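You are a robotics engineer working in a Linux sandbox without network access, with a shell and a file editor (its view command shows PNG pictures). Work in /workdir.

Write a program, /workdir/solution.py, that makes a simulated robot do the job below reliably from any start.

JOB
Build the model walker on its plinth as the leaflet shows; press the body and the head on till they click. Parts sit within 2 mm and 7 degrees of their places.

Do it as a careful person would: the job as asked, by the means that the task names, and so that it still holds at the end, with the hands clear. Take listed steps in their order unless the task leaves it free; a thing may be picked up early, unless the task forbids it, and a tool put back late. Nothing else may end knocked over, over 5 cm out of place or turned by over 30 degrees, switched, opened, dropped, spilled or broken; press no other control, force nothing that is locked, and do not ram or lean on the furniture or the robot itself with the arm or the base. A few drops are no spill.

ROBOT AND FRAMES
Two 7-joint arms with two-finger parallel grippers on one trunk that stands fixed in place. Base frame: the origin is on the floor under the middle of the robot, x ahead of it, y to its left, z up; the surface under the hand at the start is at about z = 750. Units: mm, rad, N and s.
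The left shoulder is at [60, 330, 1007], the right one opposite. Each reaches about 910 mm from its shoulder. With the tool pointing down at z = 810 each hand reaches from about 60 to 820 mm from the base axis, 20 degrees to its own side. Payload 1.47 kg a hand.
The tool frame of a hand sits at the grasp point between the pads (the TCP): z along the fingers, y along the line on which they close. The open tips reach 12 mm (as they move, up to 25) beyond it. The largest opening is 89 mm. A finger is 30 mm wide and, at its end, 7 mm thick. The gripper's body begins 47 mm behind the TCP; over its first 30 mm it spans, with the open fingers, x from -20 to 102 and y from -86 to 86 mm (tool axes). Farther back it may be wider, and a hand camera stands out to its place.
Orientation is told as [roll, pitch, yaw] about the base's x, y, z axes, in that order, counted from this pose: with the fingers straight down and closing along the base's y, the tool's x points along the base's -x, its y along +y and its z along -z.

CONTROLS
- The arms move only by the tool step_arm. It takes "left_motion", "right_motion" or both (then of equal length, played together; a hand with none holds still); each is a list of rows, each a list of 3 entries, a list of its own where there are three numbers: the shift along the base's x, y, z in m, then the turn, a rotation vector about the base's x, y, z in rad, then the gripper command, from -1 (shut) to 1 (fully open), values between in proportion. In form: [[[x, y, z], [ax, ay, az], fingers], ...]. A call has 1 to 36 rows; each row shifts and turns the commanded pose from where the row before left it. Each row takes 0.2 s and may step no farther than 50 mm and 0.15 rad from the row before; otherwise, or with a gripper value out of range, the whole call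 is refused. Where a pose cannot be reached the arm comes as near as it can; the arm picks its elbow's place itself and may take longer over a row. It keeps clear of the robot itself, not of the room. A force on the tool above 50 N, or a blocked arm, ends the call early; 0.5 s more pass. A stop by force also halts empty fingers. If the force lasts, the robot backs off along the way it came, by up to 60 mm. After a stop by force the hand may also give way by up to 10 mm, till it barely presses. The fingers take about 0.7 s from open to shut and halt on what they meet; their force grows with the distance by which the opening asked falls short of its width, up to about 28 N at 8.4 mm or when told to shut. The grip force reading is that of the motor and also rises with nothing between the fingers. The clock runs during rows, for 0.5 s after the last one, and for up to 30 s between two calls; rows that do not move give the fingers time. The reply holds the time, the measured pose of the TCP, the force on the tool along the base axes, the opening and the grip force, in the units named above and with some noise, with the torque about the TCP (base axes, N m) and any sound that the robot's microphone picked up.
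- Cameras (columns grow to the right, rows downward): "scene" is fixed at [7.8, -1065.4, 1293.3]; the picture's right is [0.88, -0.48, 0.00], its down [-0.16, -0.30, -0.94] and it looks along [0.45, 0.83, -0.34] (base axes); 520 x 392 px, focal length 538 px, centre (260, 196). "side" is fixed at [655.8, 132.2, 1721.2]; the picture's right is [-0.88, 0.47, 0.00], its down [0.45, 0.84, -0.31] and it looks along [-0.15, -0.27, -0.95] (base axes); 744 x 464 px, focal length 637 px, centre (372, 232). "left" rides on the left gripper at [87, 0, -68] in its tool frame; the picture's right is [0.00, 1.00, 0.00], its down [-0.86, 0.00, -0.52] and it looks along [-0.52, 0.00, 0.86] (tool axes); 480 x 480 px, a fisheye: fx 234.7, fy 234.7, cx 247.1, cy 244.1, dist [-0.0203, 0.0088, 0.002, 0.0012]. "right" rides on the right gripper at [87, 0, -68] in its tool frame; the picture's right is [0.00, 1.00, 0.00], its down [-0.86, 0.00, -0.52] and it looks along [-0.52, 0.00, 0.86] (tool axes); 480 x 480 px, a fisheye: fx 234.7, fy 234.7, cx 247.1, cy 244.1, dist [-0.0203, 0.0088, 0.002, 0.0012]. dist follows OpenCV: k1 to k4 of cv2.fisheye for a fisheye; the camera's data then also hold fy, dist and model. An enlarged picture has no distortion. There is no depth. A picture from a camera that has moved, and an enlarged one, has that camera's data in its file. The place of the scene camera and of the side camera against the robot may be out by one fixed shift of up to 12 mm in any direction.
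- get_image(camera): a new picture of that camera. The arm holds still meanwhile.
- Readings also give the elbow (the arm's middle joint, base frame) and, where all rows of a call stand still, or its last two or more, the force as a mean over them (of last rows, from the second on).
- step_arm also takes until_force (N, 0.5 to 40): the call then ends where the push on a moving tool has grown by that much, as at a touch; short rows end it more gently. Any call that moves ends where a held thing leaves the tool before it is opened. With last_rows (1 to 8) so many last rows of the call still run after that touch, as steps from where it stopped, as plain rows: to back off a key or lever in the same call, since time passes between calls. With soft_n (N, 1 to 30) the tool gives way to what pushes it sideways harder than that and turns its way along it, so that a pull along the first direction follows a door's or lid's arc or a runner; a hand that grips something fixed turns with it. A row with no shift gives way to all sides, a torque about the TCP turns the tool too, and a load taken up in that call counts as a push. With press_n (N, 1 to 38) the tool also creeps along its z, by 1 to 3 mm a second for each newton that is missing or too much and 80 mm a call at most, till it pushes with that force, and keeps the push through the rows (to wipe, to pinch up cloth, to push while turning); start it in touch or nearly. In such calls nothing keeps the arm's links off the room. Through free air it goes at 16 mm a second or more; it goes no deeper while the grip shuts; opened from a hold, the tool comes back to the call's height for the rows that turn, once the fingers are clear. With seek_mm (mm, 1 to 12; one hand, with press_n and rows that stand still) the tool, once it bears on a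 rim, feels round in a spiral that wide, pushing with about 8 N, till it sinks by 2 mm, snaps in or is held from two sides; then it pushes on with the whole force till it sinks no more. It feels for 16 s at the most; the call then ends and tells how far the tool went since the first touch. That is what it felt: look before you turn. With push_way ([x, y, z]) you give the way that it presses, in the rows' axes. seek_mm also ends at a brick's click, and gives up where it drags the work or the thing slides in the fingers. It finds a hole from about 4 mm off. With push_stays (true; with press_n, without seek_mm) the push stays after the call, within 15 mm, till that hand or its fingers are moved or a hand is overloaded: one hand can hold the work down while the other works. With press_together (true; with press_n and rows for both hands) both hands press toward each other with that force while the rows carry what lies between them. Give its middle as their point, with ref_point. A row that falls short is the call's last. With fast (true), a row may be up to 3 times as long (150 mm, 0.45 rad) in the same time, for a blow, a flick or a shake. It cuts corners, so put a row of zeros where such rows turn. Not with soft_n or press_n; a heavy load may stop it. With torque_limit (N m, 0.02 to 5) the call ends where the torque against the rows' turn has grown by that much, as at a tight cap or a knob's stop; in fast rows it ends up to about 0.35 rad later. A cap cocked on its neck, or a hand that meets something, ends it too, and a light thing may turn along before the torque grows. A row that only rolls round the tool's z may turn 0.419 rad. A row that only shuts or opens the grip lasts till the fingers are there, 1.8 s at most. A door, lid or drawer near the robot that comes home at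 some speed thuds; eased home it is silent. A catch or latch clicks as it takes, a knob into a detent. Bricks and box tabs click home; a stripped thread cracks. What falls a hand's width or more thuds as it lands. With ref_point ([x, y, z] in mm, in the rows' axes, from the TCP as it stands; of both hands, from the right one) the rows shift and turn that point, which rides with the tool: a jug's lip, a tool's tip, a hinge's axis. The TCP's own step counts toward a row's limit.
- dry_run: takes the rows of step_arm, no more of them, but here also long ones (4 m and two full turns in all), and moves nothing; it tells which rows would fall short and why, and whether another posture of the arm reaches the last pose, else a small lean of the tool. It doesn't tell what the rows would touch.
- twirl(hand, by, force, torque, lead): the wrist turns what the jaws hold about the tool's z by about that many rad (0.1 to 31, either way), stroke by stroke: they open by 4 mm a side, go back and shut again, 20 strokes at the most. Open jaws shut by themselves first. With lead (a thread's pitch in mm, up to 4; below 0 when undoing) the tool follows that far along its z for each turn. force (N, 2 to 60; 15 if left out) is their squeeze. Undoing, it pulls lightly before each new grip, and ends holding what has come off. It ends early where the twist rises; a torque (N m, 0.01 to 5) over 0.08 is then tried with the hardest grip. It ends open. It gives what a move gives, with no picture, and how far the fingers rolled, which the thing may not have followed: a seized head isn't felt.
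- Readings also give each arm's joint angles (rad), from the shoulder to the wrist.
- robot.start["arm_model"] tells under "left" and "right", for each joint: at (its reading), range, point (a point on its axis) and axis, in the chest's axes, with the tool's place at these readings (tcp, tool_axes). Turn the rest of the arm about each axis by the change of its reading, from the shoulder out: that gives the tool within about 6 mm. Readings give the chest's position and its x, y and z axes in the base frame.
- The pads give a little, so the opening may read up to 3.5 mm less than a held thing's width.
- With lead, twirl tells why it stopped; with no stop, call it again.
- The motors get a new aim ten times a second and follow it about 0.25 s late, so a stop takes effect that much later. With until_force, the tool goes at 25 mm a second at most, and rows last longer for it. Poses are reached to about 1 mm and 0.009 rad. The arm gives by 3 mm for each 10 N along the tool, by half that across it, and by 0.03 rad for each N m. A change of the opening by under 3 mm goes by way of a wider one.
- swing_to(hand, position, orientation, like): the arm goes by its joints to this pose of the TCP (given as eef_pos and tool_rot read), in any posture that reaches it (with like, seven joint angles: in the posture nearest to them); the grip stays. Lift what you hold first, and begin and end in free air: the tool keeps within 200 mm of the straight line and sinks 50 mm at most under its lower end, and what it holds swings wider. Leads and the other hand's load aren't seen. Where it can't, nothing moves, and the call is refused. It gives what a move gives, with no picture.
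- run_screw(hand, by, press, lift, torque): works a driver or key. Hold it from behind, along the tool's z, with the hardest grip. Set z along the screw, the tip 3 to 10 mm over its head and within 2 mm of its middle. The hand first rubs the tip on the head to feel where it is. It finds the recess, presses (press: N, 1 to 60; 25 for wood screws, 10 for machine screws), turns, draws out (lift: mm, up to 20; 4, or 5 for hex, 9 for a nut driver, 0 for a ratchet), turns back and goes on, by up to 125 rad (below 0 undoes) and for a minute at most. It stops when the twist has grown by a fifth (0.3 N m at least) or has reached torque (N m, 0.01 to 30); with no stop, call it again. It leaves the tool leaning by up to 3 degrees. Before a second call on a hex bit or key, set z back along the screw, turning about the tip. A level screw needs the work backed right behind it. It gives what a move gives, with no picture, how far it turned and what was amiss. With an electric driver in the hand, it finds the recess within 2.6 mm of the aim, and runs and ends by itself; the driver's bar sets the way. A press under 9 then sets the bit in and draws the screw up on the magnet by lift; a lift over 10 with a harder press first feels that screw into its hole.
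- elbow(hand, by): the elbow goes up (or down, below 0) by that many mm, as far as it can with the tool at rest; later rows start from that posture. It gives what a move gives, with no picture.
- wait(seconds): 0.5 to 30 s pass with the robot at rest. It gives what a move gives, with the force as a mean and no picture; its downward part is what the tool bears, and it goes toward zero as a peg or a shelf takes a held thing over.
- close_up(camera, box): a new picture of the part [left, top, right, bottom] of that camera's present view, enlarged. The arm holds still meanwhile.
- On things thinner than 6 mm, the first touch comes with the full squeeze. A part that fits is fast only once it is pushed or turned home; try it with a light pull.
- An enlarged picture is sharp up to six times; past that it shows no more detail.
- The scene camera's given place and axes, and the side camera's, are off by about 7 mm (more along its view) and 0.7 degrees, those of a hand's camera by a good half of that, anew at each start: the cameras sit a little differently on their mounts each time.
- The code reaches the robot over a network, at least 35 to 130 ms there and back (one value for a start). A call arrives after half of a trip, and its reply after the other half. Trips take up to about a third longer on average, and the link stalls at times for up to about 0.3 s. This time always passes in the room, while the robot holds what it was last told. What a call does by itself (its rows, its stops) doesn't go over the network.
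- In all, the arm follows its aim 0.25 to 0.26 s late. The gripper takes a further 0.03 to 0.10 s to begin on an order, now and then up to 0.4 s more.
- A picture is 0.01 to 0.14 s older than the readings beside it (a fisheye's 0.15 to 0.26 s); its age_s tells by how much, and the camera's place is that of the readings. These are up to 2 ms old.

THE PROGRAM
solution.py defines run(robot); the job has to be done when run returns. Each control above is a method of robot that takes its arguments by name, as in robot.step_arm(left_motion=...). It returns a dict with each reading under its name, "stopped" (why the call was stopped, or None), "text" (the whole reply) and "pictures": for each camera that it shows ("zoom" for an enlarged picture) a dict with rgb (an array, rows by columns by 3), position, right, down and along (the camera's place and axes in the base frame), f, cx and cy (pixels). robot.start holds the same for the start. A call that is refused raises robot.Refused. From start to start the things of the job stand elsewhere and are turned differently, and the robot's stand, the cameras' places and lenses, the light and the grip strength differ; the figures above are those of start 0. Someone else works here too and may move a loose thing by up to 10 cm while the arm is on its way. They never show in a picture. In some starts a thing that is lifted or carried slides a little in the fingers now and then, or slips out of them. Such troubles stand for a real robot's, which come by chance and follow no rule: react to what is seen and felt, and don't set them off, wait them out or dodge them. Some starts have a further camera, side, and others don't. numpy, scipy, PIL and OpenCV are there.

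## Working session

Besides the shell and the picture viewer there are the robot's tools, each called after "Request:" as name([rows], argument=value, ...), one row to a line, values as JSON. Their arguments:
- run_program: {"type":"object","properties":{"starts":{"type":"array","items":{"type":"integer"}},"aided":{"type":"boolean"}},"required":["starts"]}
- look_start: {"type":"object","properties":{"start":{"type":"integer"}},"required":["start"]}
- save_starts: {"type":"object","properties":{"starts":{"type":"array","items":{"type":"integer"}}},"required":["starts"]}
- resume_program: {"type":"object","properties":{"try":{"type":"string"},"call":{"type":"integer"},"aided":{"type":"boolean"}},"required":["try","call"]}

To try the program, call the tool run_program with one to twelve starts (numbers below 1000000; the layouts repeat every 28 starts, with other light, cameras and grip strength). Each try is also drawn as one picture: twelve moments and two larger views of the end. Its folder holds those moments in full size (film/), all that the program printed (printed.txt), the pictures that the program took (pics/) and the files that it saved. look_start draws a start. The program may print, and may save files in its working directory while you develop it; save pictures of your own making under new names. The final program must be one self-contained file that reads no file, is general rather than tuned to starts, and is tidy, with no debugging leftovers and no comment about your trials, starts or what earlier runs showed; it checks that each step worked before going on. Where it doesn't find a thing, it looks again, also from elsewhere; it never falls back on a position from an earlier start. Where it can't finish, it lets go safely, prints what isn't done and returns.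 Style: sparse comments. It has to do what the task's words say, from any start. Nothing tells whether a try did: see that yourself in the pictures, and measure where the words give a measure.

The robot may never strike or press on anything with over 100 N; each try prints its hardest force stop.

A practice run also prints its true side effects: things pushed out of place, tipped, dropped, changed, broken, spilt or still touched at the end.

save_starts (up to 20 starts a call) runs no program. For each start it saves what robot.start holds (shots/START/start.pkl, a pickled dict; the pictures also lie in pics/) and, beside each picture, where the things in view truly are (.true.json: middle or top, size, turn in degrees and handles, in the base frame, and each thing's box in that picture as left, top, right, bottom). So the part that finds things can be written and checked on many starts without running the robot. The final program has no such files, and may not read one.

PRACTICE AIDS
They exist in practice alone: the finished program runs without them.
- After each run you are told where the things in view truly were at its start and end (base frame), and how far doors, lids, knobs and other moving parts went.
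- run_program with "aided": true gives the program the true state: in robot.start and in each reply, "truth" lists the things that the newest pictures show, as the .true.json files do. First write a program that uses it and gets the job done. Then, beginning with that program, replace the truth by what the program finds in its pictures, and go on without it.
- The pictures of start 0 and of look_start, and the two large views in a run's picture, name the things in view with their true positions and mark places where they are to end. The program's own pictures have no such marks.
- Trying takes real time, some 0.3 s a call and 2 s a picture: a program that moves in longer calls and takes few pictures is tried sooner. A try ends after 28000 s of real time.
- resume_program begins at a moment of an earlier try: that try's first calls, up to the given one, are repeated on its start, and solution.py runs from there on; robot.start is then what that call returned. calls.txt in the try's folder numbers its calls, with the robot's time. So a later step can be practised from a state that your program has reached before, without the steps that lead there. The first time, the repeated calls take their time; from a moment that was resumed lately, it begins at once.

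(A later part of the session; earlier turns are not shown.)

```bash
cd /workdir; cat src/g_find.py src/k_survey.py
```

```text
# ---------------------------------------------------------------- telling parts and their poses

class Thing:
    def __init__(self, kind, T, views=()):
        self.kind, self.shape, self.pose, self.views = kind, SHAPES[kind], T, list(views)
        self.rivals, self.failed = [], []

    @property
    def centre(self):
        return apply(self.pose, self.shape.centre)


ASPECTS = [arc(way, Z) for way in sphere(260)]
CUBE_TURNS = Rotation.create_group('O').as_matrix()
HALF_TURNS = Rotation.create_group('D2').as_matrix()
SPAN = 14       # pixels from the middle to the rim of a template
ROUND = np.hypot(*np.mgrid[-SPAN:SPAN + 1, -SPAN:SPAN + 1]) <= SPAN


@functools.lru_cache(None)
def templates(kind):
    """A part's colours as seen from all round, and which colours these are."""
    shape = SHAPES[kind]
    used = sorted(set(shape.colours) - {-1})
    grid = np.argwhere(ROUND)[:, ::-1] - SPAN
    grid = np.c_[grid * shape.radius / SPAN, np.zeros(len(grid))]
    images = [paint(shape, pose(-R @ shape.centre, R), -500 * Z, grid)[0] for R in ASPECTS]
    return (np.array(images)[:, None] == np.array(used)[:, None]).reshape(len(ASPECTS), -1).astype(np.float32), used


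def guesses(kind, patch, count=4):
    """The best distinct poses of a part near the middle of a patch, with their gains."""
    shape, (images, used) = SHAPES[kind], templates(kind)
    size = shape.radius / SPAN
    stride = max(1, round(3 / size))
    n = SPAN + 4 * stride
    gain = cv2.GaussianBlur(patch.gain[..., used], (0, 0), .5 * size / patch.step) * (size / patch.step) ** 2
    rolls, scores = [rot(Z * a) for a in np.arange(28) * 2 * math.pi / 28], []
    for roll in rolls:
        A = roll[:2, :2] * size / patch.step
        warp = np.c_[A, patch.n - A @ (n, n)]
        image = np.array([cv2.warpAffine(gain[..., c], warp, (2 * n + 1,) * 2, flags=cv2.INTER_LINEAR | cv2.WARP_INVERSE_MAP)
                          for c in range(len(used))])
        windows = np.lib.stride_tricks.sliding_window_view(image, ROUND.shape, (1, 2))[:, ::stride, ::stride]
        scores.append(windows.transpose(1, 2, 0, 3, 4)[..., ROUND].reshape(81, -1) @ images.T)
    scores = np.array(scores)
    where, best, found = scores.argmax(1), scores.max(1), []
    for r, a in zip(*np.unravel_index(np.argsort(-best, axis=None)[:200], best.shape)):
        R = patch.axes @ rolls[r] @ ASPECTS[a]
        if all(gap(pose(R=R), T)[1] > .5 for _, T in found):
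            shift = np.array([where[r, a] % 9 - 4, where[r, a] // 9 - 4, 0]) * size * stride
            found.append((best[r, a], pose(patch.centre + patch.axes @ rolls[r] @ shift - R @ shape.centre, R)))
            if len(found) == count:
                break
    return found


def anchor(shape, T0, shift, turn, hinge=None):
    """A prior that holds a shape near a pose; with a hinge, it lets it turn about that direction alone."""
    stiff = np.diag(np.r_[np.ones(3) * shift, np.ones(3) * turn] ** -2)
    if hinge is not None:
        stiff[3:, 3:] += (np.eye(3) - np.outer(hinge, hinge)) / .001 ** 2
    return lambda T: (stiff, stiff @ offset(T, T0, shape))


def judge(thing, others=()):
    """Rates a pose: its merit for comparing, and the shares of its area and edges that the views bear out."""
    shape, gain, area, edges = thing.shape, 0, 0, []
    for view in thing.views:
        T = fit(shape, thing.pose, [view], (1.5, .7), others, anchor(shape, thing.pose, .5, .002))[1][0]
        part, whole = Patch(view, thing.centre, shape.radius, shape.radius / 30, others).score(shape, T)
        gain, area = gain + part, area + whole
        edges.append(edge_support(shape, T, view, others))
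    edges = np.concatenate(edges)
    thing.merit = gain + 3 * shape.step * (edges - .4).sum()
    thing.area, thing.agreement = area, (gain / (area + 60), edges.sum() / (len(edges) + 5))
    return thing


def credible(thing):
    return thing.agreement[0] > .6 and thing.agreement[1] > .5


def confirmed(thing):
    """Like credible, for a thing that was expected there; shade and reflections may spoil its colours."""
    return thing.agreement[0] > .3 and thing.agreement[1] + .25 * thing.agreement[0] > .75


def unmoved(thing, seen, shift=3, turn=.15):
    """Whether a poor view at least bears out that a thing has stayed where it was."""
    return sum(seen.agreement) > .8 and np.less(gap(thing.pose, seen.pose, thing.shape.centre), (shift, turn)).all()


def alike(a, b, within=.3):
    return a.kind == b.kind and gap(a.pose, b.pose)[1] < within


def best_of(things, likelihood):
    """The likeliest of some readings of one thing, with the others as its rivals."""
    for thing in things:
        thing.merit -= abs(thing.merit) * (1 - likelihood(thing.shape, thing.pose))
    best, *rest = sorted(things, key=lambda t: -t.merit)
    best.rivals = [t for t in rest if t.merit > .7 * best.merit and not alike(t, best)]
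    return best


def squared(shape, T, way=Z):
    """The nearest pose in which one of the part's axes lies along a direction."""
    axis = T[:3, np.abs(way @ T[:3, :3]).argmax()]
    return turned(T, rotvec(arc(axis * np.sign(axis @ way), way)), apply(T, shape.centre))


def twins(thing):
    """Other poses, and the other arm, that look much like a thing."""
    for kind in ('claw', 'drill') if thing.kind in ('claw', 'drill') else (thing.kind,):
        for R in CUBE_TURNS if kind == 'head' else HALF_TURNS:
            R = thing.pose[:3, :3] @ R
            yield kind, pose(thing.centre - R @ SHAPES[kind].centre, R)


def recognise(kinds, centre, views, others, likelihood):
    """The part that best explains some views round a point, or None."""
    patches = [Patch(view, centre, max(SHAPES[kind].radius for kind in kinds) + 30, 1.5, others) for view in views]
    rough, things = [], []
    for patch in patches[:2]:
        found = sorted(((gain, kind, T) for kind in kinds for gain, T in guesses(kind, patch)), key=lambda f: -f[0])
        depths = lattice((patch.axes[:, 2], 36 * (len(views) > 1), 1.5), *[(way, 3, 1.5) for way in patch.axes.T[:2]])
        rough += [(kind, *align(SHAPES[kind], start, patches, depths))
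                  for gain, kind, T in found[:14] if gain > max(60, .55 * found[0][0])
                  for start in (T, squared(SHAPES[kind], T))]

    def weigh(candidates, count):
        tried = []
        for kind, T, gain in sorted(candidates, key=lambda c: -c[2] * likelihood(SHAPES[c[0]], c[1]) ** .5):
            if len(tried) < count and not any(alike(Thing(kind, T), other, .2) for other in tried):
                tried.append(Thing(kind, T))
                things.append(judge(Thing(kind, fit(SHAPES[kind], T, views, ROUGH, others)[0], views), others))

    weigh(rough, 8)
    near = lattice(*[(way, 12 * (len(views) > 1 or k < 2), 1) for k, way in enumerate(patches[0].axes.T)])
    for _ in range(2 * bool(things)):
        best = max(things, key=lambda t: t.merit)
        close = [(kind, *align(SHAPES[kind], T, patches, near)) for kind, T in twins(best) if kind in kinds]
        weigh([twin for twin in close if twin[2] > .7 * max(t[2] for t in close)], 10)
        if max(t.merit for t in things) < best.merit + 100:
            break
    return best_of(things, likelihood) if things else None


def track(thing, views, others, slack=(3, .06)):
    """A thing as some views show it, if it is still about where it was."""
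    shape = thing.shape
    patches = [Patch(view, thing.centre, shape.radius + 14, 1.2, others) for view in views]
    across = patches[0].axes.T[:2]
    aligned = align(shape, thing.pose, patches, lattice(*[(way, 10, 1) for way in across]))[0]
    starts = [thing.pose, aligned] if gap(aligned, thing.pose)[0] > 2 else [thing.pose]
    found = []
    for T in starts + [shifted(aligned, 2 * way) for way in (*across, *-across)]:
        if len(found) < len(starts) or not any(map(confirmed, found)):
            T = fit(shape, T, views, ROUGH + (.5,), others, anchor(shape, T, *slack))[0]
            found.append(judge(Thing(thing.kind, T, views), others))
    return max(found, key=lambda t: t.merit)


# ---------------------------------------------------------------- looking round

def stage(numbers):
    """The name of the shape that some of the leaflet's parts make together."""
    name = 'plinth' + ''.join(str(k) for k in sorted(numbers) if k)
    if name not in SHAPES:
        SHAPES[name] = Shape([(colour, solid + STEPS[k].place) for k in numbers
                              for colour, solid in zip(SHAPES[STEPS[k].kind].colours, SHAPES[STEPS[k].kind].solids)], 2.5)
    return name


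def sure(thing):
    return bool(thing) and credible(thing) and all(thing.merit > rival.merit + 240 for rival in thing.rivals)


def shown(thing, glances, others):
    patches = [Patch(view, thing.centre, thing.shape.radius, 2, others) for view in glances]
    gain, area = np.sum([patch.score(thing.shape, thing.pose) for patch in patches], axis=0)
    return gain >= -.15 * area


class Scout:
    """Finds the plinth and the parts, and tells how the model stands."""

    def __init__(self, robot):
        self.link, self.room = Link(robot), Room()
        self.hands = [Hand(self.link, name, self.room) for name in ('left', 'right')]

    def use(self, hand):
        for other in self.hands:
            if other is not hand:
                other.travel(other.station(*PARKED))
        return hand

    def glances(self, station):
        for hand in sorted(self.hands, key=lambda hand: hand.pose[1, 3] * hand.side):
            hand.travel(hand.station(*station))
            if hand.opening < WIDEST - 4 and not hand.load:
                hand.grip(WIDEST)
        return [hand.eye.glance() for hand in self.hands]

    def looks(self, points, size):
        """Enlarged pictures from where the hands stand, the nearer first."""
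        point = middle_of(points)
        able = [hand for hand in self.hands if hand.eye.sees(hand.pose, point, 10, hand.opening)]
        return sorted((hand.eye.look(points, size) for hand in able), key=lambda view: np.linalg.norm(view.origin - point))

    def look_from(self, options, appeal, points, size):
        """An enlarged picture from the most appealing vantage that can be reached."""
        for hand, T, _ in sorted(options, key=lambda option: -appeal(*option))[:5]:
            try:
                self.use(hand).travel(T)
            except NoWay:
                continue
            return hand.eye.look(points, size)
        raise Trouble('there is no place to look from')

    def look_afresh(self, points, size, views, hands=None, others=()):
        """An enlarged picture from a side that earlier views do not show."""
        point = middle_of(points)

        def appeal(hand, T, origin):
            hidden = any(np.isfinite(paint(t.shape, t.pose, origin, point + sphere(9) * size / 8)[1]).any() for t in others)
            return (min([angle(origin - point, view.origin - point) for view in views] + [1.3]) - hidden
                    - np.linalg.norm(origin - point) / 400 - .15 * (gap(hand.pose, hand.station(*PARKED))[0] < 50))

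        def options(*span):
            return [(hand, *vantage) for hand in hands or self.hands for vantage in hand.vantages(point, *span)]

        return self.look_from(options(190, 300) or options(300, 600, .4), appeal, points, size)

    def look_round(self, hand, thing):
        """A picture of a thing with the camera turned as unlike its earlier ones as may be."""
        earlier, point = [view for view in thing.views if view.eye is hand.eye], thing.centre

        def appeal(hand, T, origin):
            unlike = [gap(T, view.tool)[1] + angle(origin - point, view.origin - point) for view in earlier]
            return min(unlike, default=0) - np.linalg.norm(origin - point) / 300

        def options(*span):
            return [(hand, *vantage) for vantage in hand.vantages(point, *span)]

        return self.look_from(options(230, 420, .5, 400) or options(400, 700, .35, 800), appeal, point, 2.6 * thing.shape.radius)

    def learn_cameras(self):
        """Takes the cameras' colour cast from the table, and how they sit from the plinth seen from all round."""
        for hand in self.hands:
            hand.eye = Eye(hand)
        for station in STATIONS:
            views = self.glances(station)
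            for view in views:
                balance_colours(view)
            self.room.find_sheets(views)
            for spot in self.room.spots(views, colours=(CLAY,), size=24)[:3]:
                views = self.looks(spot, 220)
                found = (recognise(['plinth'], spot, [view], (), lambda shape, T: 1) for view in views)
                plinth = next(filter(sure, found), None)
                if plinth:
                    plinth.views = views
                    for hand in self.hands:
                        for _ in range(4):
                            plinth.views.append(self.look_round(hand, plinth))
                    calibrate([plinth])
                    calibrate([plinth])
                    if judge(plinth).agreement[0] > .65 and max(hand.eye.doubt for hand in self.hands) < 1.5:
                        self.room.model = {0: plinth}
                        return
                    raise Trouble('the pictures of the plinth do not agree')
        raise Trouble('the plinth is not to be seen')

    def missing(self):
        wanted = collections.Counter(step.kind for step in STEPS[1:])
        return list(wanted - collections.Counter(thing.kind for thing in self.room.things))

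    def survey(self):
        """Brings what is known of the table up to date."""
        room = self.room
        for station in STATIONS:
            views = self.glances(station)
            if station is STATIONS[0]:
                room.find_sheets(views)
            room.loose = [thing for thing in room.loose if shown(thing, views, room.besides(thing))]
            found = self.find_model(views)
            if found:
                self.find_parts(views)
                if self.missing() and len(room.model) > 1:
                    self.inspect()
                if not self.missing():
                    return
        if not found:
            raise Trouble('the plinth is not to be seen')

    def find_model(self, glances):
        """Finds the plinth and checks what stands on it."""
        room, before = self.room, self.room.model
        if before and self.review(self.looks(*self.extent())):
            return True
        numbers, room.model = sorted(before) or [0], {}
        for spot in room.spots(glances, room.loose, (CLAY,), 24)[:3]:
            views = self.looks(spot + Z * 40 * (len(numbers) > 1), 280)
            for count in range(len(numbers), 0, -1) if views else ():
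                kind = stage(numbers[:count])
                found = recognise([kind], spot + Z * (SHAPES[kind].centre[2] - 17), views, room.besides(), room.likelihood)
                if sure(found):
                    room.model = {k: Thing(STEPS[k].kind, found.pose @ pose(STEPS[k].place)) for k in numbers}
                    return self.review(views)
        room.model = before
        return False

    def extent(self):
        """The corners of the model, with the parts that may come next, and a margin to look at round them."""
        model = self.room.model
        corners = [SHAPES[step.kind].hull + step.place for step in STEPS if set(step.parents) <= set(model)]
        return apply(model[0].pose, np.vstack(corners)), 30

    def inspect(self):
        """Looks the model over from near by."""
        views = []
        for _ in range(3):
            views.append(self.look_afresh(*self.extent(), views))
        if not self.review(views):
            raise Trouble('the plinth is not where it was')

    def review(self, views):
        """Measures the model from the bottom up and keeps the parts that are on it; false if the plinth has gone."""
        model, proven, likely = self.room.model, set(), set()
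        for k, step in enumerate(STEPS if views else ()):
            new = k not in model
            if not all(p in model for p in step.parents) or new and step.kind not in self.missing():
                continue
            thing = Thing(step.kind, self.place_of(k) if k else model[0].pose)
            model[k] = thing
            seen = track(thing, views, self.room.besides(thing))
            far, turn = gap(seen.pose, thing.pose, thing.shape.centre)
            if confirmed(seen) and (not k or far < step.travel + 1 and turn < .3):
                thing.pose = seen.pose
                proven.add(k)
            elif not k:
                break
            elif new:
                del model[k]
            elif seen.area < 250 or unmoved(thing, seen):
                likely.add(k)
        if not proven:
            return False
        for k in sorted(model, reverse=True):
            proven.update(STEPS[k].parents if k in proven else ())
        for k in sorted(set(model) - proven):
            if k not in likely or not all(p in model for p in STEPS[k].parents):
                del model[k]
        return True

    def place_of(self, k):
        """Where a part belongs, going by the parts that carry it."""
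        model = self.room.model
        places = [model[p].pose @ pose(np.subtract(STEPS[k].place, STEPS[p].place)) for p in STEPS[k].parents]
        turn = model[0].pose[:3, :3] if len(places) > 1 else places[0][:3, :3]
        return pose(np.mean([T[:3, 3] for T in places], axis=0), turn)

    def find_parts(self, glances):
        """Looks at every spot that may be a part, on the table and then on the model."""
        room, doubtful, tried = self.room, [], []
        for rise in (0, 22, 65, 110):
            for _ in range(4 if rise else 16):
                if not self.missing() or len(doubtful) > len(self.missing()) + 3:
                    break
                fresh = [spot for spot in room.spots(glances, room.things, rise=rise)
                         if all(np.linalg.norm(spot - old) > 25 for old in tried)
                         and (not rise or np.linalg.norm((spot - room.model[0].centre)[:2]) < 80)]
                if not fresh:
                    break
                tried.append(fresh[0])
                views = self.looks(fresh[0], 150)
                thing = views and recognise(list(PARTS), fresh[0], views, room.besides(), room.likelihood)
                if sure(thing) and len(views) > 1 and thing.kind in self.missing() and thing.agreement[0] > .7:
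                    room.loose.append(thing)
                elif thing and min(thing.agreement) > .2:
                    doubtful.append(thing)
        for thing in sorted(doubtful, key=lambda t: -sum(t.agreement)):
            self.settle_doubt(thing.centre, thing.views)

    def settle_doubt(self, point, views):
        """Looks at a spot from more sides until it is plain which part lies there, if any."""
        room = self.room
        for extra in range(4):
            if not self.missing() or any(np.linalg.norm(t.centre - point) < 18 for t in room.things):
                return
            if extra:
                try:
                    views = [self.look_afresh(point, 115, views, others=room.besides())] + views
                except Trouble:
                    return
            thing = recognise(self.missing(), point, views, room.besides(), room.likelihood)
            if not thing or thing.agreement[0] < .3 or thing.agreement[1] < .2:
                return
            point = thing.centre
            if len(views) > 1 and (sure(thing) or extra == 3 and credible(thing)):
                room.loose.append(thing)
```

```bash
cd /workdir; cat src/d_eyes.py src/e_colour.py src/f_fit.py; cat dev/hook.py dev/show.py
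```

```text
# ---------------------------------------------------------------- cameras

def camera_pose(picture):
    U, _, V = np.linalg.svd(np.array([picture[k] for k in ('right', 'down', 'along')], float).T)
    return pose(picture['position'], U @ V)


def through_lens(lens, points, zoom=1.):
    """Pixels of points that are given in a camera's own axes."""
    if 'dist' in lens:
        r = np.hypot(points[..., 0], points[..., 1]) + 1e-9
        off_axis = np.arctan2(r, points[..., 2])
        scale = off_axis * np.polyval(np.r_[lens['dist'][::-1], 1], off_axis ** 2) / r
    else:
        scale = 1 / np.maximum(points[..., 2], 1e-3)
    return points[..., :2] * scale[..., None] * lens['f'] * zoom + (lens['cx'], lens['cy'])


def hidden_by_hand(tool, opening, origin, points):
    """Whether a gripper stands between its own camera and these points."""
    boxes = hand_boxes(opening)[:10] + np.array([-1, 1])[:, None] * (.7, .3, .7)
    start = apply(inv(tool), origin)
    way = apply(inv(tool), points) - start + 1e-9
    enter, leave = 0, 1
    for k in range(3):
        a, b = ((boxes[:, end, k, None] - start[k]) / way[:, k] for end in (0, 1))
        enter, leave = np.maximum(enter, np.minimum(a, b)), np.minimum(leave, np.maximum(a, b))
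    return (enter < leave).any(0)


class Eye:
    """A hand camera, with what has been learnt of how it truly sits."""

    def __init__(self, arm):
        self.arm = arm
        self.lens = arm.link.robot.start['pictures'][arm.name]
        self.mount = inv(arm.pose) @ camera_pose(self.lens)
        self.error, self.zoom, self.balance = np.eye(4), 1., np.ones(3, np.float32)
        self.doubt = 6.

    def at(self, tool):
        return tool @ self.mount @ self.error

    def sees(self, tool, point, size, opening=WIDEST):
        camera = self.at(tool)
        rim = point + sphere(8) * size / 2
        return (angle(point - camera[:3, 3], camera[:3, 2]) < .9
                and not hidden_by_hand(tool, opening, camera[:3, 3], rim).any())

    def glance(self):
        reply = self.arm.link.call('get_image', camera=self.arm.name)
        return View(self, reply['pictures'][self.arm.name], self.arm.pose, self.arm.opening)

    def look(self, points, size):
        """An enlarged picture that just takes in balls of this size round one or more points."""
        rim = np.reshape(points, (-1, 1, 3)) + sphere(60) * size / 2
        rim = apply(inv(self.at(self.arm.pose)), rim.reshape(-1, 3))
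        uv = through_lens(self.lens, rim)
        middle, half = np.clip((uv.min(0) + uv.max(0)) / 2, 12, 468), np.ptp(uv, axis=0) / 2
        half = np.maximum(half * (1 - .3 * min(1, angle(rim.mean(0), Z) ** 2)), 12)
        frame = np.clip(np.r_[middle - half, middle + half], 0, 480).round()
        reply = self.arm.link.call('close_up', camera=self.arm.name, box=[int(v) for v in frame])
        return View(self, reply['pictures']['zoom'], self.arm.pose, self.arm.opening)


class View:
    def __init__(self, eye, picture, tool, opening):
        self.eye, self.lens, self.tool, self.opening = eye, picture, tool, opening
        self.given, self.rgb = camera_pose(picture), np.asarray(picture['rgb'], np.uint8)

    @property
    def pose(self):
        return self.given @ self.eye.error

    @property
    def origin(self):
        return self.pose[:3, 3]

    def project(self, points):
        return through_lens(self.lens, apply(inv(self.pose), points), self.eye.zoom)

    def grain(self, point):
        """The size of a pixel at a point."""
        across = arc(Z, point - self.origin).T[:2]
        return 1 / max(np.linalg.norm(self.project(point + across) - self.project(point), axis=1).min(), .05)

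    def covers(self, points):
        uv = self.project(points)
        inside = ((uv > 2) & (uv < np.array(self.rgb.shape[1::-1]) - 3)).all(1)
        inside &= unit(points - self.origin) @ self.pose[:3, 2] > .5
        return inside & ~hidden_by_hand(self.tool, self.opening, self.origin, points)

    def colours(self, uv):
        """The picture's colours at a two-dimensional array of pixels, freed of the camera's cast."""
        uv = uv.astype(np.float32)
        return cv2.remap(self.rgb, uv[..., 0], uv[..., 1], cv2.INTER_LINEAR, borderMode=cv2.BORDER_REPLICATE) * self.eye.balance


# ---------------------------------------------------------------- colours

TABLE_COLOUR = np.array([205, 172, 124], np.float32)
# Mean and spread of log red/green, log green/blue and log brightness, once the table has its own colour.
PALETTE = [
    (YELLOW, (.31, .95, 4.82), (.04, .26, .2)), (YELLOW, (.36, .85, 4.32), (.03, .17, .25)),
    (YELLOW, (.4, 1.1, 4.23), (.04, .18, .28)), (YELLOW, (.38, .72, 3.4), (.05, .17, .3)),
    (YELLOW, (.15, .52, 5.15), (.05, .07, .15)),
    (TEAL, (-.3, .08, 4.09), (.12, .06, .25)), (TEAL, (-.48, -.03, 4.72), (.12, .04, .22)),
    (TEAL, (-.17, .1, 3.5), (.07, .06, .3)),
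    (RED, (.76, .3, 4.06), (.1, .07, .28)), (RED, (.68, .19, 4.64), (.1, .05, .22)),
    (RED, (.7, .28, 3.35), (.11, .1, .3)),
    (GREY, (.18, .22, 3.86), (.08, .09, .28)), (GREY, (.07, .1, 4.02), (.04, .04, .28)),
    (GREY, (.03, .02, 4.5), (.03, .03, .33)), (GREY, (.1, .13, 3.1), (.07, .08, .33)),
    (CLAY, (.33, .33, 4.9), (.03, .04, .2)), (CLAY, (.38, .33, 4.4), (.035, .04, .22)),
    (CLAY, (.25, .29, 5.15), (.035, .03, .13)),
    (WHITE, (.06, .11, 5.2), (.025, .03, .19)), (WHITE, (.04, .09, 5.41), (.03, .04, .13)),
    (WHITE, (0, 0, 5.4), (.09, .1, .12)),
    (WOOD, (.18, .34, 4.88), (.025, .035, .21)), (WOOD, (.16, .3, 5.12), (.025, .035, .16))]


def colour_table():
    level = np.log(((np.arange(64) + .5) / 3.5) ** 2 + 10).astype(np.float32)
    r, g, b = np.meshgrid(level, level, level, indexing='ij', sparse=True)
    odds = np.zeros((64, 64, 64, 9), np.float32)
    for colour, mean, spread in PALETTE:
        far = sum(((v - m) / s) ** 2 for v, m, s in zip((r - g, g - b, (r + g + b) / 3), mean, spread))
        odds[..., colour] += (1 + far / 6) ** -4.5 / np.prod(spread)
    odds /= odds.sum(-1, keepdims=True)
    odds[..., PLAIN] = .8 * odds[..., :CLAY].sum(-1) + .15
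    odds[..., STEEL] = odds[..., :PLAIN] @ (.1, .4, .1, .95, .5, .7, .5)
    return odds.reshape(-1, 9)


COLOUR_TABLE = colour_table()


def colour_odds(rgb):
    """For each pixel, how likely it is to be of each colour."""
    level = np.minimum(np.sqrt(rgb) * 3.5, 63).astype(np.int32)
    return COLOUR_TABLE[level[..., 0] << 12 | level[..., 1] << 6 | level[..., 2]]


def paint(shape, T, origin, points):
    """The colour (-1: none) and depth of a shape on the rays from an origin through points."""
    start = apply(inv(T), origin)
    depth, solid = shape.cast(start, unit(apply(inv(T), points.reshape(-1, 3)) - start))
    return shape.colours[solid].reshape(points.shape[:-1]), depth.reshape(points.shape[:-1])


def in_line(thing, origin, point, reach):
    return np.linalg.norm(np.cross(thing.centre - origin, unit(point - origin))) < thing.shape.radius + reach


class Patch:
    """A square of a view, seen head-on, with how well each colour would explain each of its pixels."""

    def __init__(self, view, centre, half, step, others=()):
        self.origin, self.centre, self.step = view.origin, centre, step
        self.axes, self.n = arc(Z, centre - self.origin), math.ceil(half / step)
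        line = np.arange(-self.n, self.n + 1) * step
        self.grid = centre + np.stack(np.meshgrid(line, line), -1) @ self.axes.T[:2]
        odds = colour_odds(view.colours(view.project(self.grid)))
        self.open = view.covers(self.grid.reshape(-1, 3)).reshape(odds.shape[:2]).astype(np.float32)
        self.screen = np.full(self.open.shape, np.inf)
        for other in others:
            if in_line(other, self.origin, centre, 1.5 * half):
                colour, depth = paint(other.shape, other.pose, self.origin, self.grid)
                self.open *= np.where(colour < 0, 1, 1 - np.take_along_axis(odds, colour[..., None], 2)[..., 0])
                self.screen = np.minimum(self.screen, depth)
        self.open *= self.screen > np.linalg.norm(self.grid - self.origin, axis=-1) - 5
        self.gain = (2 * odds - 1) * self.open[..., None] * step ** 2

    def pixels(self, points):
        local = (points - self.origin) @ self.axes
        return local[..., :2] / local[..., 2:] * np.linalg.norm(self.centre - self.origin) / self.step + self.n

    def score(self, shape, T):
        """The area that a pose explains less the area that it gets wrong, and the area that it covers."""
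        colour, depth = paint(shape, T, self.origin, self.grid)
        on = depth < self.screen
        return self.gain[on, colour[on]].sum(), self.open[on].sum() * self.step ** 2

    def slide(self, shape, T, shifts):
        """The same gain for many shifts of a pose."""
        centre, n = apply(T, shape.centre), math.ceil(1.1 * shape.radius / self.step)
        line = np.arange(-n, n + 1) * self.step
        colour = paint(shape, T, self.origin, centre + np.stack(np.meshgrid(line, line), -1) @ self.axes.T[:2])[0]
        total = np.zeros(self.open.shape, np.float32)
        for c in set(colour.flat) - {-1}:
            total += cv2.filter2D(self.gain[..., c], -1, (colour == c).astype(np.float32), borderType=cv2.BORDER_CONSTANT)
        return map_coordinates(total, self.pixels(centre + shifts).T[::-1], order=1, cval=total.min())


def lattice(*spans):
    """All combinations of shifts, each span being a direction, a reach and a step."""
    lines = [np.outer(np.arange(-(reach // step), reach // step + 1) * step, way) for way, reach, step in spans]
    return sum(line.reshape((-1,) + (1,) * k + (3,)) for k, line in enumerate(lines)).reshape(-1, 3)


def align(shape, T, patches, shifts):
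    """The best of some shifts of a pose, and its gain."""
    gain = sum(patch.slide(shape, T, shifts) for patch in patches)
    best = (gain - .02 * (shifts ** 2).sum(1) ** .5).argmax()
    return shifted(T, shifts[best]), gain[best]


# ---------------------------------------------------------------- fitting shapes to pictures

ROUGH = (4, 4, 3, 3, 2, 1.2, .7)        # how far edges are sought, round by round


def nudged(T, step, centre):
    return shifted(turned(T, step[3:6], centre), step[:3])


def offset(A, B, shape):
    """The shift and turn about the shape's middle that take pose A to pose B."""
    return np.r_[apply(B, shape.centre) - apply(A, shape.centre), rotvec(B[:3, :3] @ A[:3, :3].T)]


def unhidden(view, points, others):
    seen = view.covers(points)
    far = np.linalg.norm(points - view.origin, axis=1)
    for other in others:
        if len(points) and in_line(other, view.origin, points.mean(0), np.ptp(points, axis=0).max()):
            seen &= paint(other.shape, other.pose, view.origin, points)[1] > far - 1
    return seen


def outline(shape, T, view, others=()):
    """Edge points that a view should show: place, outward normal, direction, colours inside and outside."""
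    origin, edges = apply(inv(T), view.origin), shape.edges
    rays = unit(edges[:, :3] - origin)
    a, b = (rays * edges[:, 6:9]).sum(1), (rays * edges[:, 9:12]).sum(1)
    keep = (a * b < 0) | ((a < -.15) & (b < -.15) & shape.sharp)
    keep &= np.abs((rays * edges[:, 3:6]).sum(1)) < .97
    edges, rays, rim = edges[keep], rays[keep], (a * b < 0)[keep]
    points, solid = edges[:, :3], edges[:, 12].astype(int)
    far = np.linalg.norm(points - origin, axis=1)
    out = unit(np.cross(rays, edges[:, 3:6]))
    out *= np.sign((out * (edges[:, 6:9] + edges[:, 9:12])).sum(1) + 1e-9)[:, None]
    depth, hit = (v.reshape(2, -1) for v in
                  shape.cast(origin, unit(np.vstack([points - .25 * out, points + .25 * out]) - origin)))
    inner, outer = shape.colours[hit]
    step = (depth[1] > far - .5) & ((outer != inner) | (depth[1] > far + 2.5))
    keep = (hit[0] == solid) & np.where(rim, step, (hit[1] == solid) & (np.abs(depth[0] - far) < 2))
    keep[keep] = unhidden(view, apply(T, points[keep]), others)
    R = T[:3, :3].T
    return apply(T, points[keep]), out[keep] @ R, edges[keep, 3:6] @ R, inner[keep], outer[keep]


def find_edges(view, edges, reach):
    """How far outward of each expected point the picture has its edge, and how clear that is."""
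    points, out, along, inner, outer = edges
    grain = view.grain(points.mean(0))
    step = max(grain, reach / 16)
    n = max(2, round(reach / step))
    s = np.arange(-n - 3, n + 4) * step
    uv = view.project(points)
    across, sideways = view.project(points + out) - uv, unit(view.project(points + along) - uv)
    line = uv[:, None] + s[:, None] * across[:, None]
    profile = sum(view.colours(line + k * sideways[:, None]) for k in (-1.5, 0, 1.5)) / 3
    slope = np.linalg.norm(profile[:, 3:-1] - profile[:, 1:-3], axis=2)
    clear = np.tanh(slope / (profile[:, 2:-2].mean(2) + 40) / .22)[:, 1:-1]
    own = np.take_along_axis(colour_odds(profile), inner[:, None, None], 2)[..., 0]
    before, beyond = np.maximum(own[:, :-6], own[:, 1:-5]), np.minimum(own[:, 6:], own[:, 5:-1])
    fits = np.where((inner >= PLAIN)[:, None], .5, (.2 + .8 * before) * (1 - .6 * beyond * (inner != outer)[:, None]))
    peak = (slope[:, 1:-1] >= slope[:, 2:]) & (slope[:, 1:-1] > slope[:, :-2])
    merit = peak * clear * fits
    rows, best = np.arange(len(uv)), (merit * np.exp(-1.4 * (s[3:-3] / (n * step)) ** 2)).argmax(1)
    low, top, high = (slope[rows, best + k] for k in range(3))
    fine = np.clip(.5 * (low - high) / np.minimum(low - 2 * top + high, -1e-6), -.5, .5)
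    return s[best + 3] + fine * step, merit[rows, best] * clear[rows, best], grain


def edge_terms(shape, T, view, reach, others=()):
    """Normal equations for a shift and turn of the shape and for the camera's zoom, from one view."""
    edges = outline(shape, T, view, others)
    points, out = edges[:2]
    if len(points) < 8:
        return np.zeros((7, 7)), np.zeros(7)
    miss, weight, grain = find_edges(view, edges, reach)
    axis, to = view.pose[:3, 2], points - view.origin
    J = np.c_[out, np.cross(points - apply(T, shape.centre), out), -(to @ axis) * (out @ axis)]
    weight = weight / (1 + (miss / max(reach / 4, .6 * grain, .12)) ** 2) / (.15 ** 2 + (.7 * grain) ** 2 + (reach / 8) ** 2)
    return J.T @ (J * weight[:, None]), J.T @ (weight * miss)


def slackness(view):
    return np.diag(np.repeat([view.eye.doubt, view.eye.doubt / 300], 3) ** 2)


def fit(shape, T, views, reaches, others=(), prior=None):
    """Moves a shape onto its edges in the views, each of which may be a little out.

    prior(T) gives further normal equations. Returns the pose and the pose as each view has it."""
    slack = np.zeros((len(views), 6))
    for reach in reaches:
        centre = apply(T, shape.centre)
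        H, g = prior(T) if prior else (0, 0)
        H, g, terms = H + np.diag(np.repeat([.02, .02 * 20 ** 2], 3)), g + np.zeros(6), []
        for view, own in zip(views, slack):
            Hv, gv = edge_terms(shape, nudged(T, own, centre), view, reach, others)
            Hv, gv, S = Hv[:6, :6], gv[:6] + Hv[:6, :6] @ own, slackness(view)
            soft = np.linalg.inv(np.eye(6) + Hv @ S)
            H, g = H + soft @ Hv, g + soft @ gv
            terms.append((S @ soft, Hv, gv))
        step = np.linalg.solve(H, g)
        slack = np.array([give @ (gv - Hv @ step) for give, Hv, gv in terms])
        T = nudged(T, step, centre)
    return T, [nudged(T, own, apply(T, shape.centre)) for own in slack]


def edge_support(shape, T, view, others=()):
    """For each edge point that a view should show, how well the picture bears it out (0 to 1)."""
    edges = outline(shape, T, view, others)
    if len(edges[0]) < 8:
        return np.zeros(0)
    miss, weight, grain = find_edges(view, edges, .8)
    return np.minimum(1, 2 * weight) * np.exp(-.5 * (miss / max(.25, .8 * grain)) ** 2)


def calibrate(things):
    """Learns how the cameras truly sit from things that were seen from several sides."""
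    eyes = list(dict.fromkeys(view.eye for thing in things for view in thing.views))
    size = 7 * len(eyes) + 6 * len(things)
    sightings = []
    for k, thing in enumerate(things):
        for view in thing.views:
            T = thing.pose
            if view.eye.doubt > 1:
                patch = Patch(view, thing.centre, thing.shape.radius + 25, 2)
                T = align(thing.shape, T, [patch], lattice(*[(way, 24, 1) for way in patch.axes.T[:2]]))[0]
            T = fit(thing.shape, T, [view], (3, 2, 1.2, .7, .5, .5))[1][0]
            support = edge_support(thing.shape, T, view)
            if len(support) > 40 and support.mean() > .45:
                sightings.append((k, view, inv(view.pose) @ T, view.eye.zoom, *edge_terms(thing.shape, T, view, .5)))
    slack, trust = np.diag(np.r_[[.3] * 3, [.001] * 3, 0] ** 2), np.ones(len(sightings))
    for turn in range(5):
        H, g = np.eye(size) * 1e-6, np.zeros(size)
        for e, eye in enumerate(eyes):
            stiff = np.r_[[5.] * 3, [.007] * 3, .007] ** -2
            H[7 * e:7 * e + 7, 7 * e:7 * e + 7] += np.diag(stiff)
            g[7 * e:7 * e + 7] -= stiff * np.r_[eye.error[:3, 3], rotvec(eye.error), eye.zoom - 1]
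        for i, (k, view, seen, zoom, Hv, gv) in enumerate(sightings):
            thing, R, e, t = things[k], view.pose[:3, :3], 7 * eyes.index(view.eye), 7 * len(eyes) + 6 * k
            J = np.zeros((7, size))
            J[:6, t:t + 6], J[:3, e:e + 3], J[3:6, e + 3:e + 6], J[6, e + 6] = np.eye(6), -R, -R, 1
            J[:3, e + 3:e + 6] = np.cross(thing.centre - view.origin, R.T).T
            miss = np.r_[offset(thing.pose, view.pose @ seen, thing.shape), zoom - view.eye.zoom]
            soft = np.linalg.inv(np.eye(7) + Hv @ slack)
            if turn > 1:
                trust[i] = 1 / (1 + miss @ soft @ Hv @ miss / 30)
            H += trust[i] * J.T @ soft @ Hv @ J
            g += trust[i] * J.T @ soft @ (gv + Hv @ miss)
        step = np.linalg.solve(H, g)
        for eye, own in zip(eyes, step[:7 * len(eyes)].reshape(-1, 7)):
            eye.error, eye.zoom = eye.error @ pose(own[:3], rot(own[3:6])), eye.zoom + own[6]
        for thing, own in zip(things, step[7 * len(eyes):].reshape(-1, 6)):
            thing.pose = nudged(thing.pose, own, thing.centre)
    spread = np.sqrt(np.diag(np.linalg.inv(H)))
    for e, eye in enumerate(eyes):
        eye.doubt = max(.4, spread[7 * e:7 * e + 3].max())

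# ---- development logging (not part of the final program)
import pickle as _pk, time as _tm, traceback as _tb
_NAME={'display plinth':'plinth','walker leg':'leg','walker hip block':'hip','walker body':'body','engine pack':'engine','claw arm':'claw','drill arm':'drill','walker head':'head'}
_G=dict(B=None,views=[],fits=[],depth=0,log=None,ncall=0,truth={})
def _log(*a):
    B=_G['B']; print('%5.0f c%-3d'%(B.link.reading['t'] if B else 0,_G['ncall']),'  '*_G['depth'],*a,file=_G['log'],flush=True)
def _f(v,n=1): return '['+' '.join('%.*f'%(n,x) for x in v)+']'
_vi=View.__init__
def _vinit(s,eye,picture,tool,opening):
    _vi(s,eye,picture,tool,opening); s.n=len(_G['views']); s.truth=_G.get('last',[])
    _G['views'].append(dict(hand=eye.arm.name,tool=tool,opening=opening,truth=s.truth,call=_G['ncall']))
View.__init__=_vinit
_lc=Link.call
def _call(s,c,**k):
    _G['ncall']+=1
    if s.reading['t']>1700: raise KeyboardInterrupt
    try: r=_lc(s,c,**k)
    except Trouble as e:
        if c=='swing_to': _log('REFUSED',k['hand'],'from',_f(s.reading[k['hand']+'_eef_pos'],0),_f(s.reading[k['hand']+'_joint angles'],2),'to',_f(k['position'],0),_f(k['like'],2))
        raise
    if c=='swing_to':
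        d=np.array(r[k['hand']+'_joint angles'])-k['like']
        if np.abs(d).max()>.3: _log('POSTURE',k['hand'],_f(k['like'],2),_f(d,2))
    t=r.get('truth'); 
    if t is not None:
        _G['last']=t if isinstance(t,list) else t['things']
    if c=='step_arm' and ('until_force' in k or r['stopped'] or r.get('heard')):
        h='left' if 'left_motion' in k else 'right'
        _log('step',_f(np.sum([x[0] for x in k[h+'_motion']],0)*1000),'uf',k.get('until_force'),'->',_f(r[h+'_eef_pos']),'F',_f(r[h+'_wrist_force']),'op',r[h+'_opening'],(r['stopped'] or '')[:60],r.get('heard') or '')
    elif r.get('stopped') or r.get('heard'): _log(c,'STOPPED/HEARD',r.get('stopped'),r.get('heard'))
    return r
Link.call=_call
def _err(t):
    c=[x for x in t.views[0].truth if _NAME.get(x['name'])==t.kind]
    if not c: return ''
    x=min(c,key=lambda x:np.linalg.norm(t.centre-x['centre']))
    return 'err %s yaw %.1f tilt %.1f/%d'%(_f(t.centre-x['centre']),np.degrees(wrap(math.atan2(t.pose[1,0],t.pose[0,0])-np.radians(x['yaw']))),np.degrees(tilt(t.pose)),x['tilt'])
def _wrapfit(name):
    f=globals()[name]
    def g(*a,**k):
        t0=_tm.process_time(); T0=a[0].pose if name=='track' else None; t=f(*a,**k); views,others=(a[1],a[2]) if name=='track' else (a[2],a[3])
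        _G['fits'].append(dict(name=name,arg=a[0].kind if name=='track' else list(a[0]),T0=T0 if name=='track' else a[1],kind=t and t.kind,T=t and t.pose,views=[v.n for v in views],others=[(o.kind,o.pose) for o in others],slack=a[3] if name=='track' and len(a)>3 else None,
            eyes={v.eye.arm.name:(v.eye.error,v.eye.zoom,v.eye.doubt,v.eye.balance) for v in views}))
        _log('#%d %s'%(len(_G['fits'])-1,name[:5]),*((t.kind,_f(t.centre,0),'ag %d/%d'%(t.agreement[0]*100,t.agreement[1]*100),'' if credible(t) else 'DOUBT',('moved %.1f/%.1f'%(gap(T0,t.pose,t.shape.centre)[0],np.degrees(gap(T0,t.pose)[1]))) if T0 is not None else 'riv %s'%([int(t.merit-r.merit) for r in t.rivals[:1]]),_err(t)) if t else ('none',)),'v',[v.n for v in views],'%.1fs'%(_tm.process_time()-t0))
        return t
    globals()[name]=g
for _n in ('track','recognise'): _wrapfit(_n)
def _wrap(cls,name,before=None,after=None):
    f=getattr(cls,name)
    def g(s,*a,**k):
        _log(name,before(s,*a) if before else ''); _G['depth']+=1
        try:
            r=f(s,*a,**k)
            if after: _log('=>',after(s,r,*a))
            return r
        finally: _G['depth']-=1
    setattr(cls,name,g)
_wrap(Builder,'learn_cameras',None,lambda s,r:[(_f(h.eye.error[:3,3]),round(float(h.eye.zoom),4),round(float(h.eye.doubt),2)) for h in s.hands])
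_wrap(Builder,'survey',None,lambda s,r:'missing %s built %s'%(s.missing(),sorted(s.room.model)))
_wrap(Builder,'grasp',lambda s,h,t,hold:'%s %s w%.1f slant %d tip %s flaw %.2f'%(h.name,t.kind,hold.width,np.degrees(slant(t.pose@hold.tool)),_f(apply(hold.tool,(0,0,tip_reach(hold.width))),0),hold.flaw),lambda s,r,h,*a:'%s op %.1f'%(r,h.opening))
_wrap(Builder,'set_down',lambda s,h,g:'%s tilt %d slant %d'%(_f(g[:3,3],0),np.degrees(tilt(g)),np.degrees(slant(g@h.hold.tool))))
_wrap(Builder,'nudge',lambda s,k:k); _wrap(Builder,'put_away'); _wrap(Builder,'inspect'); _wrap(Builder,'reseat',lambda s,k:k); _wrap(Hand,'back_out'); _wrap(Builder,'withdraw')
_co=Builder.carry_on
def _carry(s):
    _G['nt']=_G.get('nt',0)+1
    if _G['nt']>_G.get('maxt',9): raise KeyboardInterrupt
    try: _co(s)
    except Trouble: raise
    except Exception: _log(_tb.format_exc()); raise
Builder.carry_on=_carry
_wrap(Builder,'attach',lambda s,k:'%d %s'%(k,STEPS[k].kind))
def _mis(s,k):
    m=s.room.model; o=offset(s.place_of(k),m[k].pose,m[k].shape); return _f(m[0].pose[:3,:3].T@o[:3])+' %.1f deg'%np.degrees(np.linalg.norm(o[3:]))
_wrap(Builder,'check_seat',None,lambda s,r,h,k:_mis(s,k))
_wrap(Builder,'push_home',lambda s,h,k:_f(s.room.model[0].pose[:3,:3].T@(h.pose@inv(h.hold.tool)-s.place_of(k))[:3,3]),lambda s,r,h,k:'%s %s'%(r,_f(s.room.model[0].pose[:3,:3].T@(h.pose@inv(h.hold.tool)-s.place_of(k))[:3,3])))
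_wrap(Builder,'review',None,lambda s,r,v:'%s '%r+' '.join('%d:%s'%(k,_mis(s,k)) for k in sorted(s.room.model) if k and all(p in s.room.model for p in STEPS[k].parents)))
_ti=Trouble.__init__
def _tinit(s,*a): _ti(s,*a); _G['log'] and _log('TROUBLE',*a)
Trouble.__init__=_tinit
_bi=Builder.__init__
def _binit(s,robot):
    import os
    if os.path.exists('/workdir/dev/resume.pkl'):
        D=_pk.load(open('/workdir/dev/resume.pkl','rb')); P={h:robot.get_image(camera=h) for h in('left','right')}
        robot.start.update({k:v for k,v in P['right'].items() if k!='pictures'}); robot.start['pictures']={h:P[h]['pictures'][h] for h in P}
        _G['views']+=[dict(hand=h,tool=np.eye(4),opening=0,truth=[],call=0) for h in P]
    _bi(s,robot); _G['B']=s
    if os.path.exists('/workdir/dev/resume.pkl'):
        for h in s.hands: h.eye.error,h.eye.zoom,h.eye.doubt,h.eye.balance=D['eyes'][h.name]
        s.room.model={k:Thing(STEPS[k].kind,D['plinth']@pose(STEPS[k].place)) for k in range(D['n'])}; s.clicked={k for k in (4,8) if k<D['n']}
Builder.__init__=_binit
_run=run
def run(robot):
    _G['log']=open('log.txt','w'); t0=_tm.process_time()
    try: _run(robot)
    except KeyboardInterrupt: print('dev stop')
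    except Exception: _log(_tb.format_exc()); print(_tb.format_exc()[-600:])
    finally:
        _log('end cpu %.0f'%(_tm.process_time()-t0)); _pk.dump(dict(views=_G['views'],fits=_G['fits']),open('dev.pkl','wb'))
"""show.py RUN fitnumbers... -> /tmp/v.png overlays of logged fits (v12 = plain view 12)"""
exec(open('/workdir/dev/ds.py').read())
class Logged:
    def __init__(s,d):
        s.d=d if '/' in d else '/workdir/runs/'+d; D=pickle.load(open(s.d+'/dev.pkl','rb')); s.meta,s.fits=D['views'],D['fits']
        s.F=[f for f in sorted(glob.glob(s.d+'/pics/*.png'),key=lambda f:int(os.path.basename(f).split('_')[0])) if '/000_' not in f and ('zoom' in f or 'left' in f or 'right' in f)]
        assert len(s.F)==len(s.meta),(len(s.F),len(s.meta))
        class R: start=pickle.load(open('/workdir/shots/0/start.pkl','rb')); Refused=ValueError
        s.link=Link(R); s.eyes={h:Eye(Arm(s.link,h)) for h in('left','right')}
    def view(s,n):
        m=s.meta[n]; v=View(s.eyes[m['hand']],readpic(s.F[n]),m['tool'],m['opening']); v.truth=m['truth']; v.n=n; return v
    def fit(s,i):
        f=s.fits[i]
        for h,(a,b,c,d) in f['eyes'].items(): e=s.eyes[h]; e.error,e.zoom,e.doubt,e.balance=a,b,c,d
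        for k in [f['kind']]+(f['arg'] if isinstance(f['arg'],list) else []):
            if k and k not in SHAPES: stage([0]+[int(c) for c in k[6:]])
        return f,[s.view(n) for n in f['views']],[Thing(k,T) for k,T in f['others']]
if __name__=='__main__':
    L=Logged(sys.argv[1]); ims=[]; S=int(os.environ.get('S',300))
    for a in sys.argv[2:]:
        if a[0]=='v': im=cv2.resize(L.view(int(a[1:])).rgb[:,:,::-1],(S,S),interpolation=cv2.INTER_AREA); cv2.putText(im,a,(2,12),0,.4,(255,0,255),1); ims.append(im); continue
        f,V,O=L.fit(int(a))
        for v in V[:3]: ims.append(overlay(v,SHAPES[f['kind']],f['T'],S,O,'#%s %s v%d'%(a,f['kind'],v.n),1.25))
    n=1500//S
    while len(ims)>n and len(ims)%n: ims.append(np.zeros_like(ims[0]))
    cv2.imwrite('/tmp/v.png',np.vstack([np.hstack(ims[i:i+n]) for i in range(0,len(ims),n)]))
```

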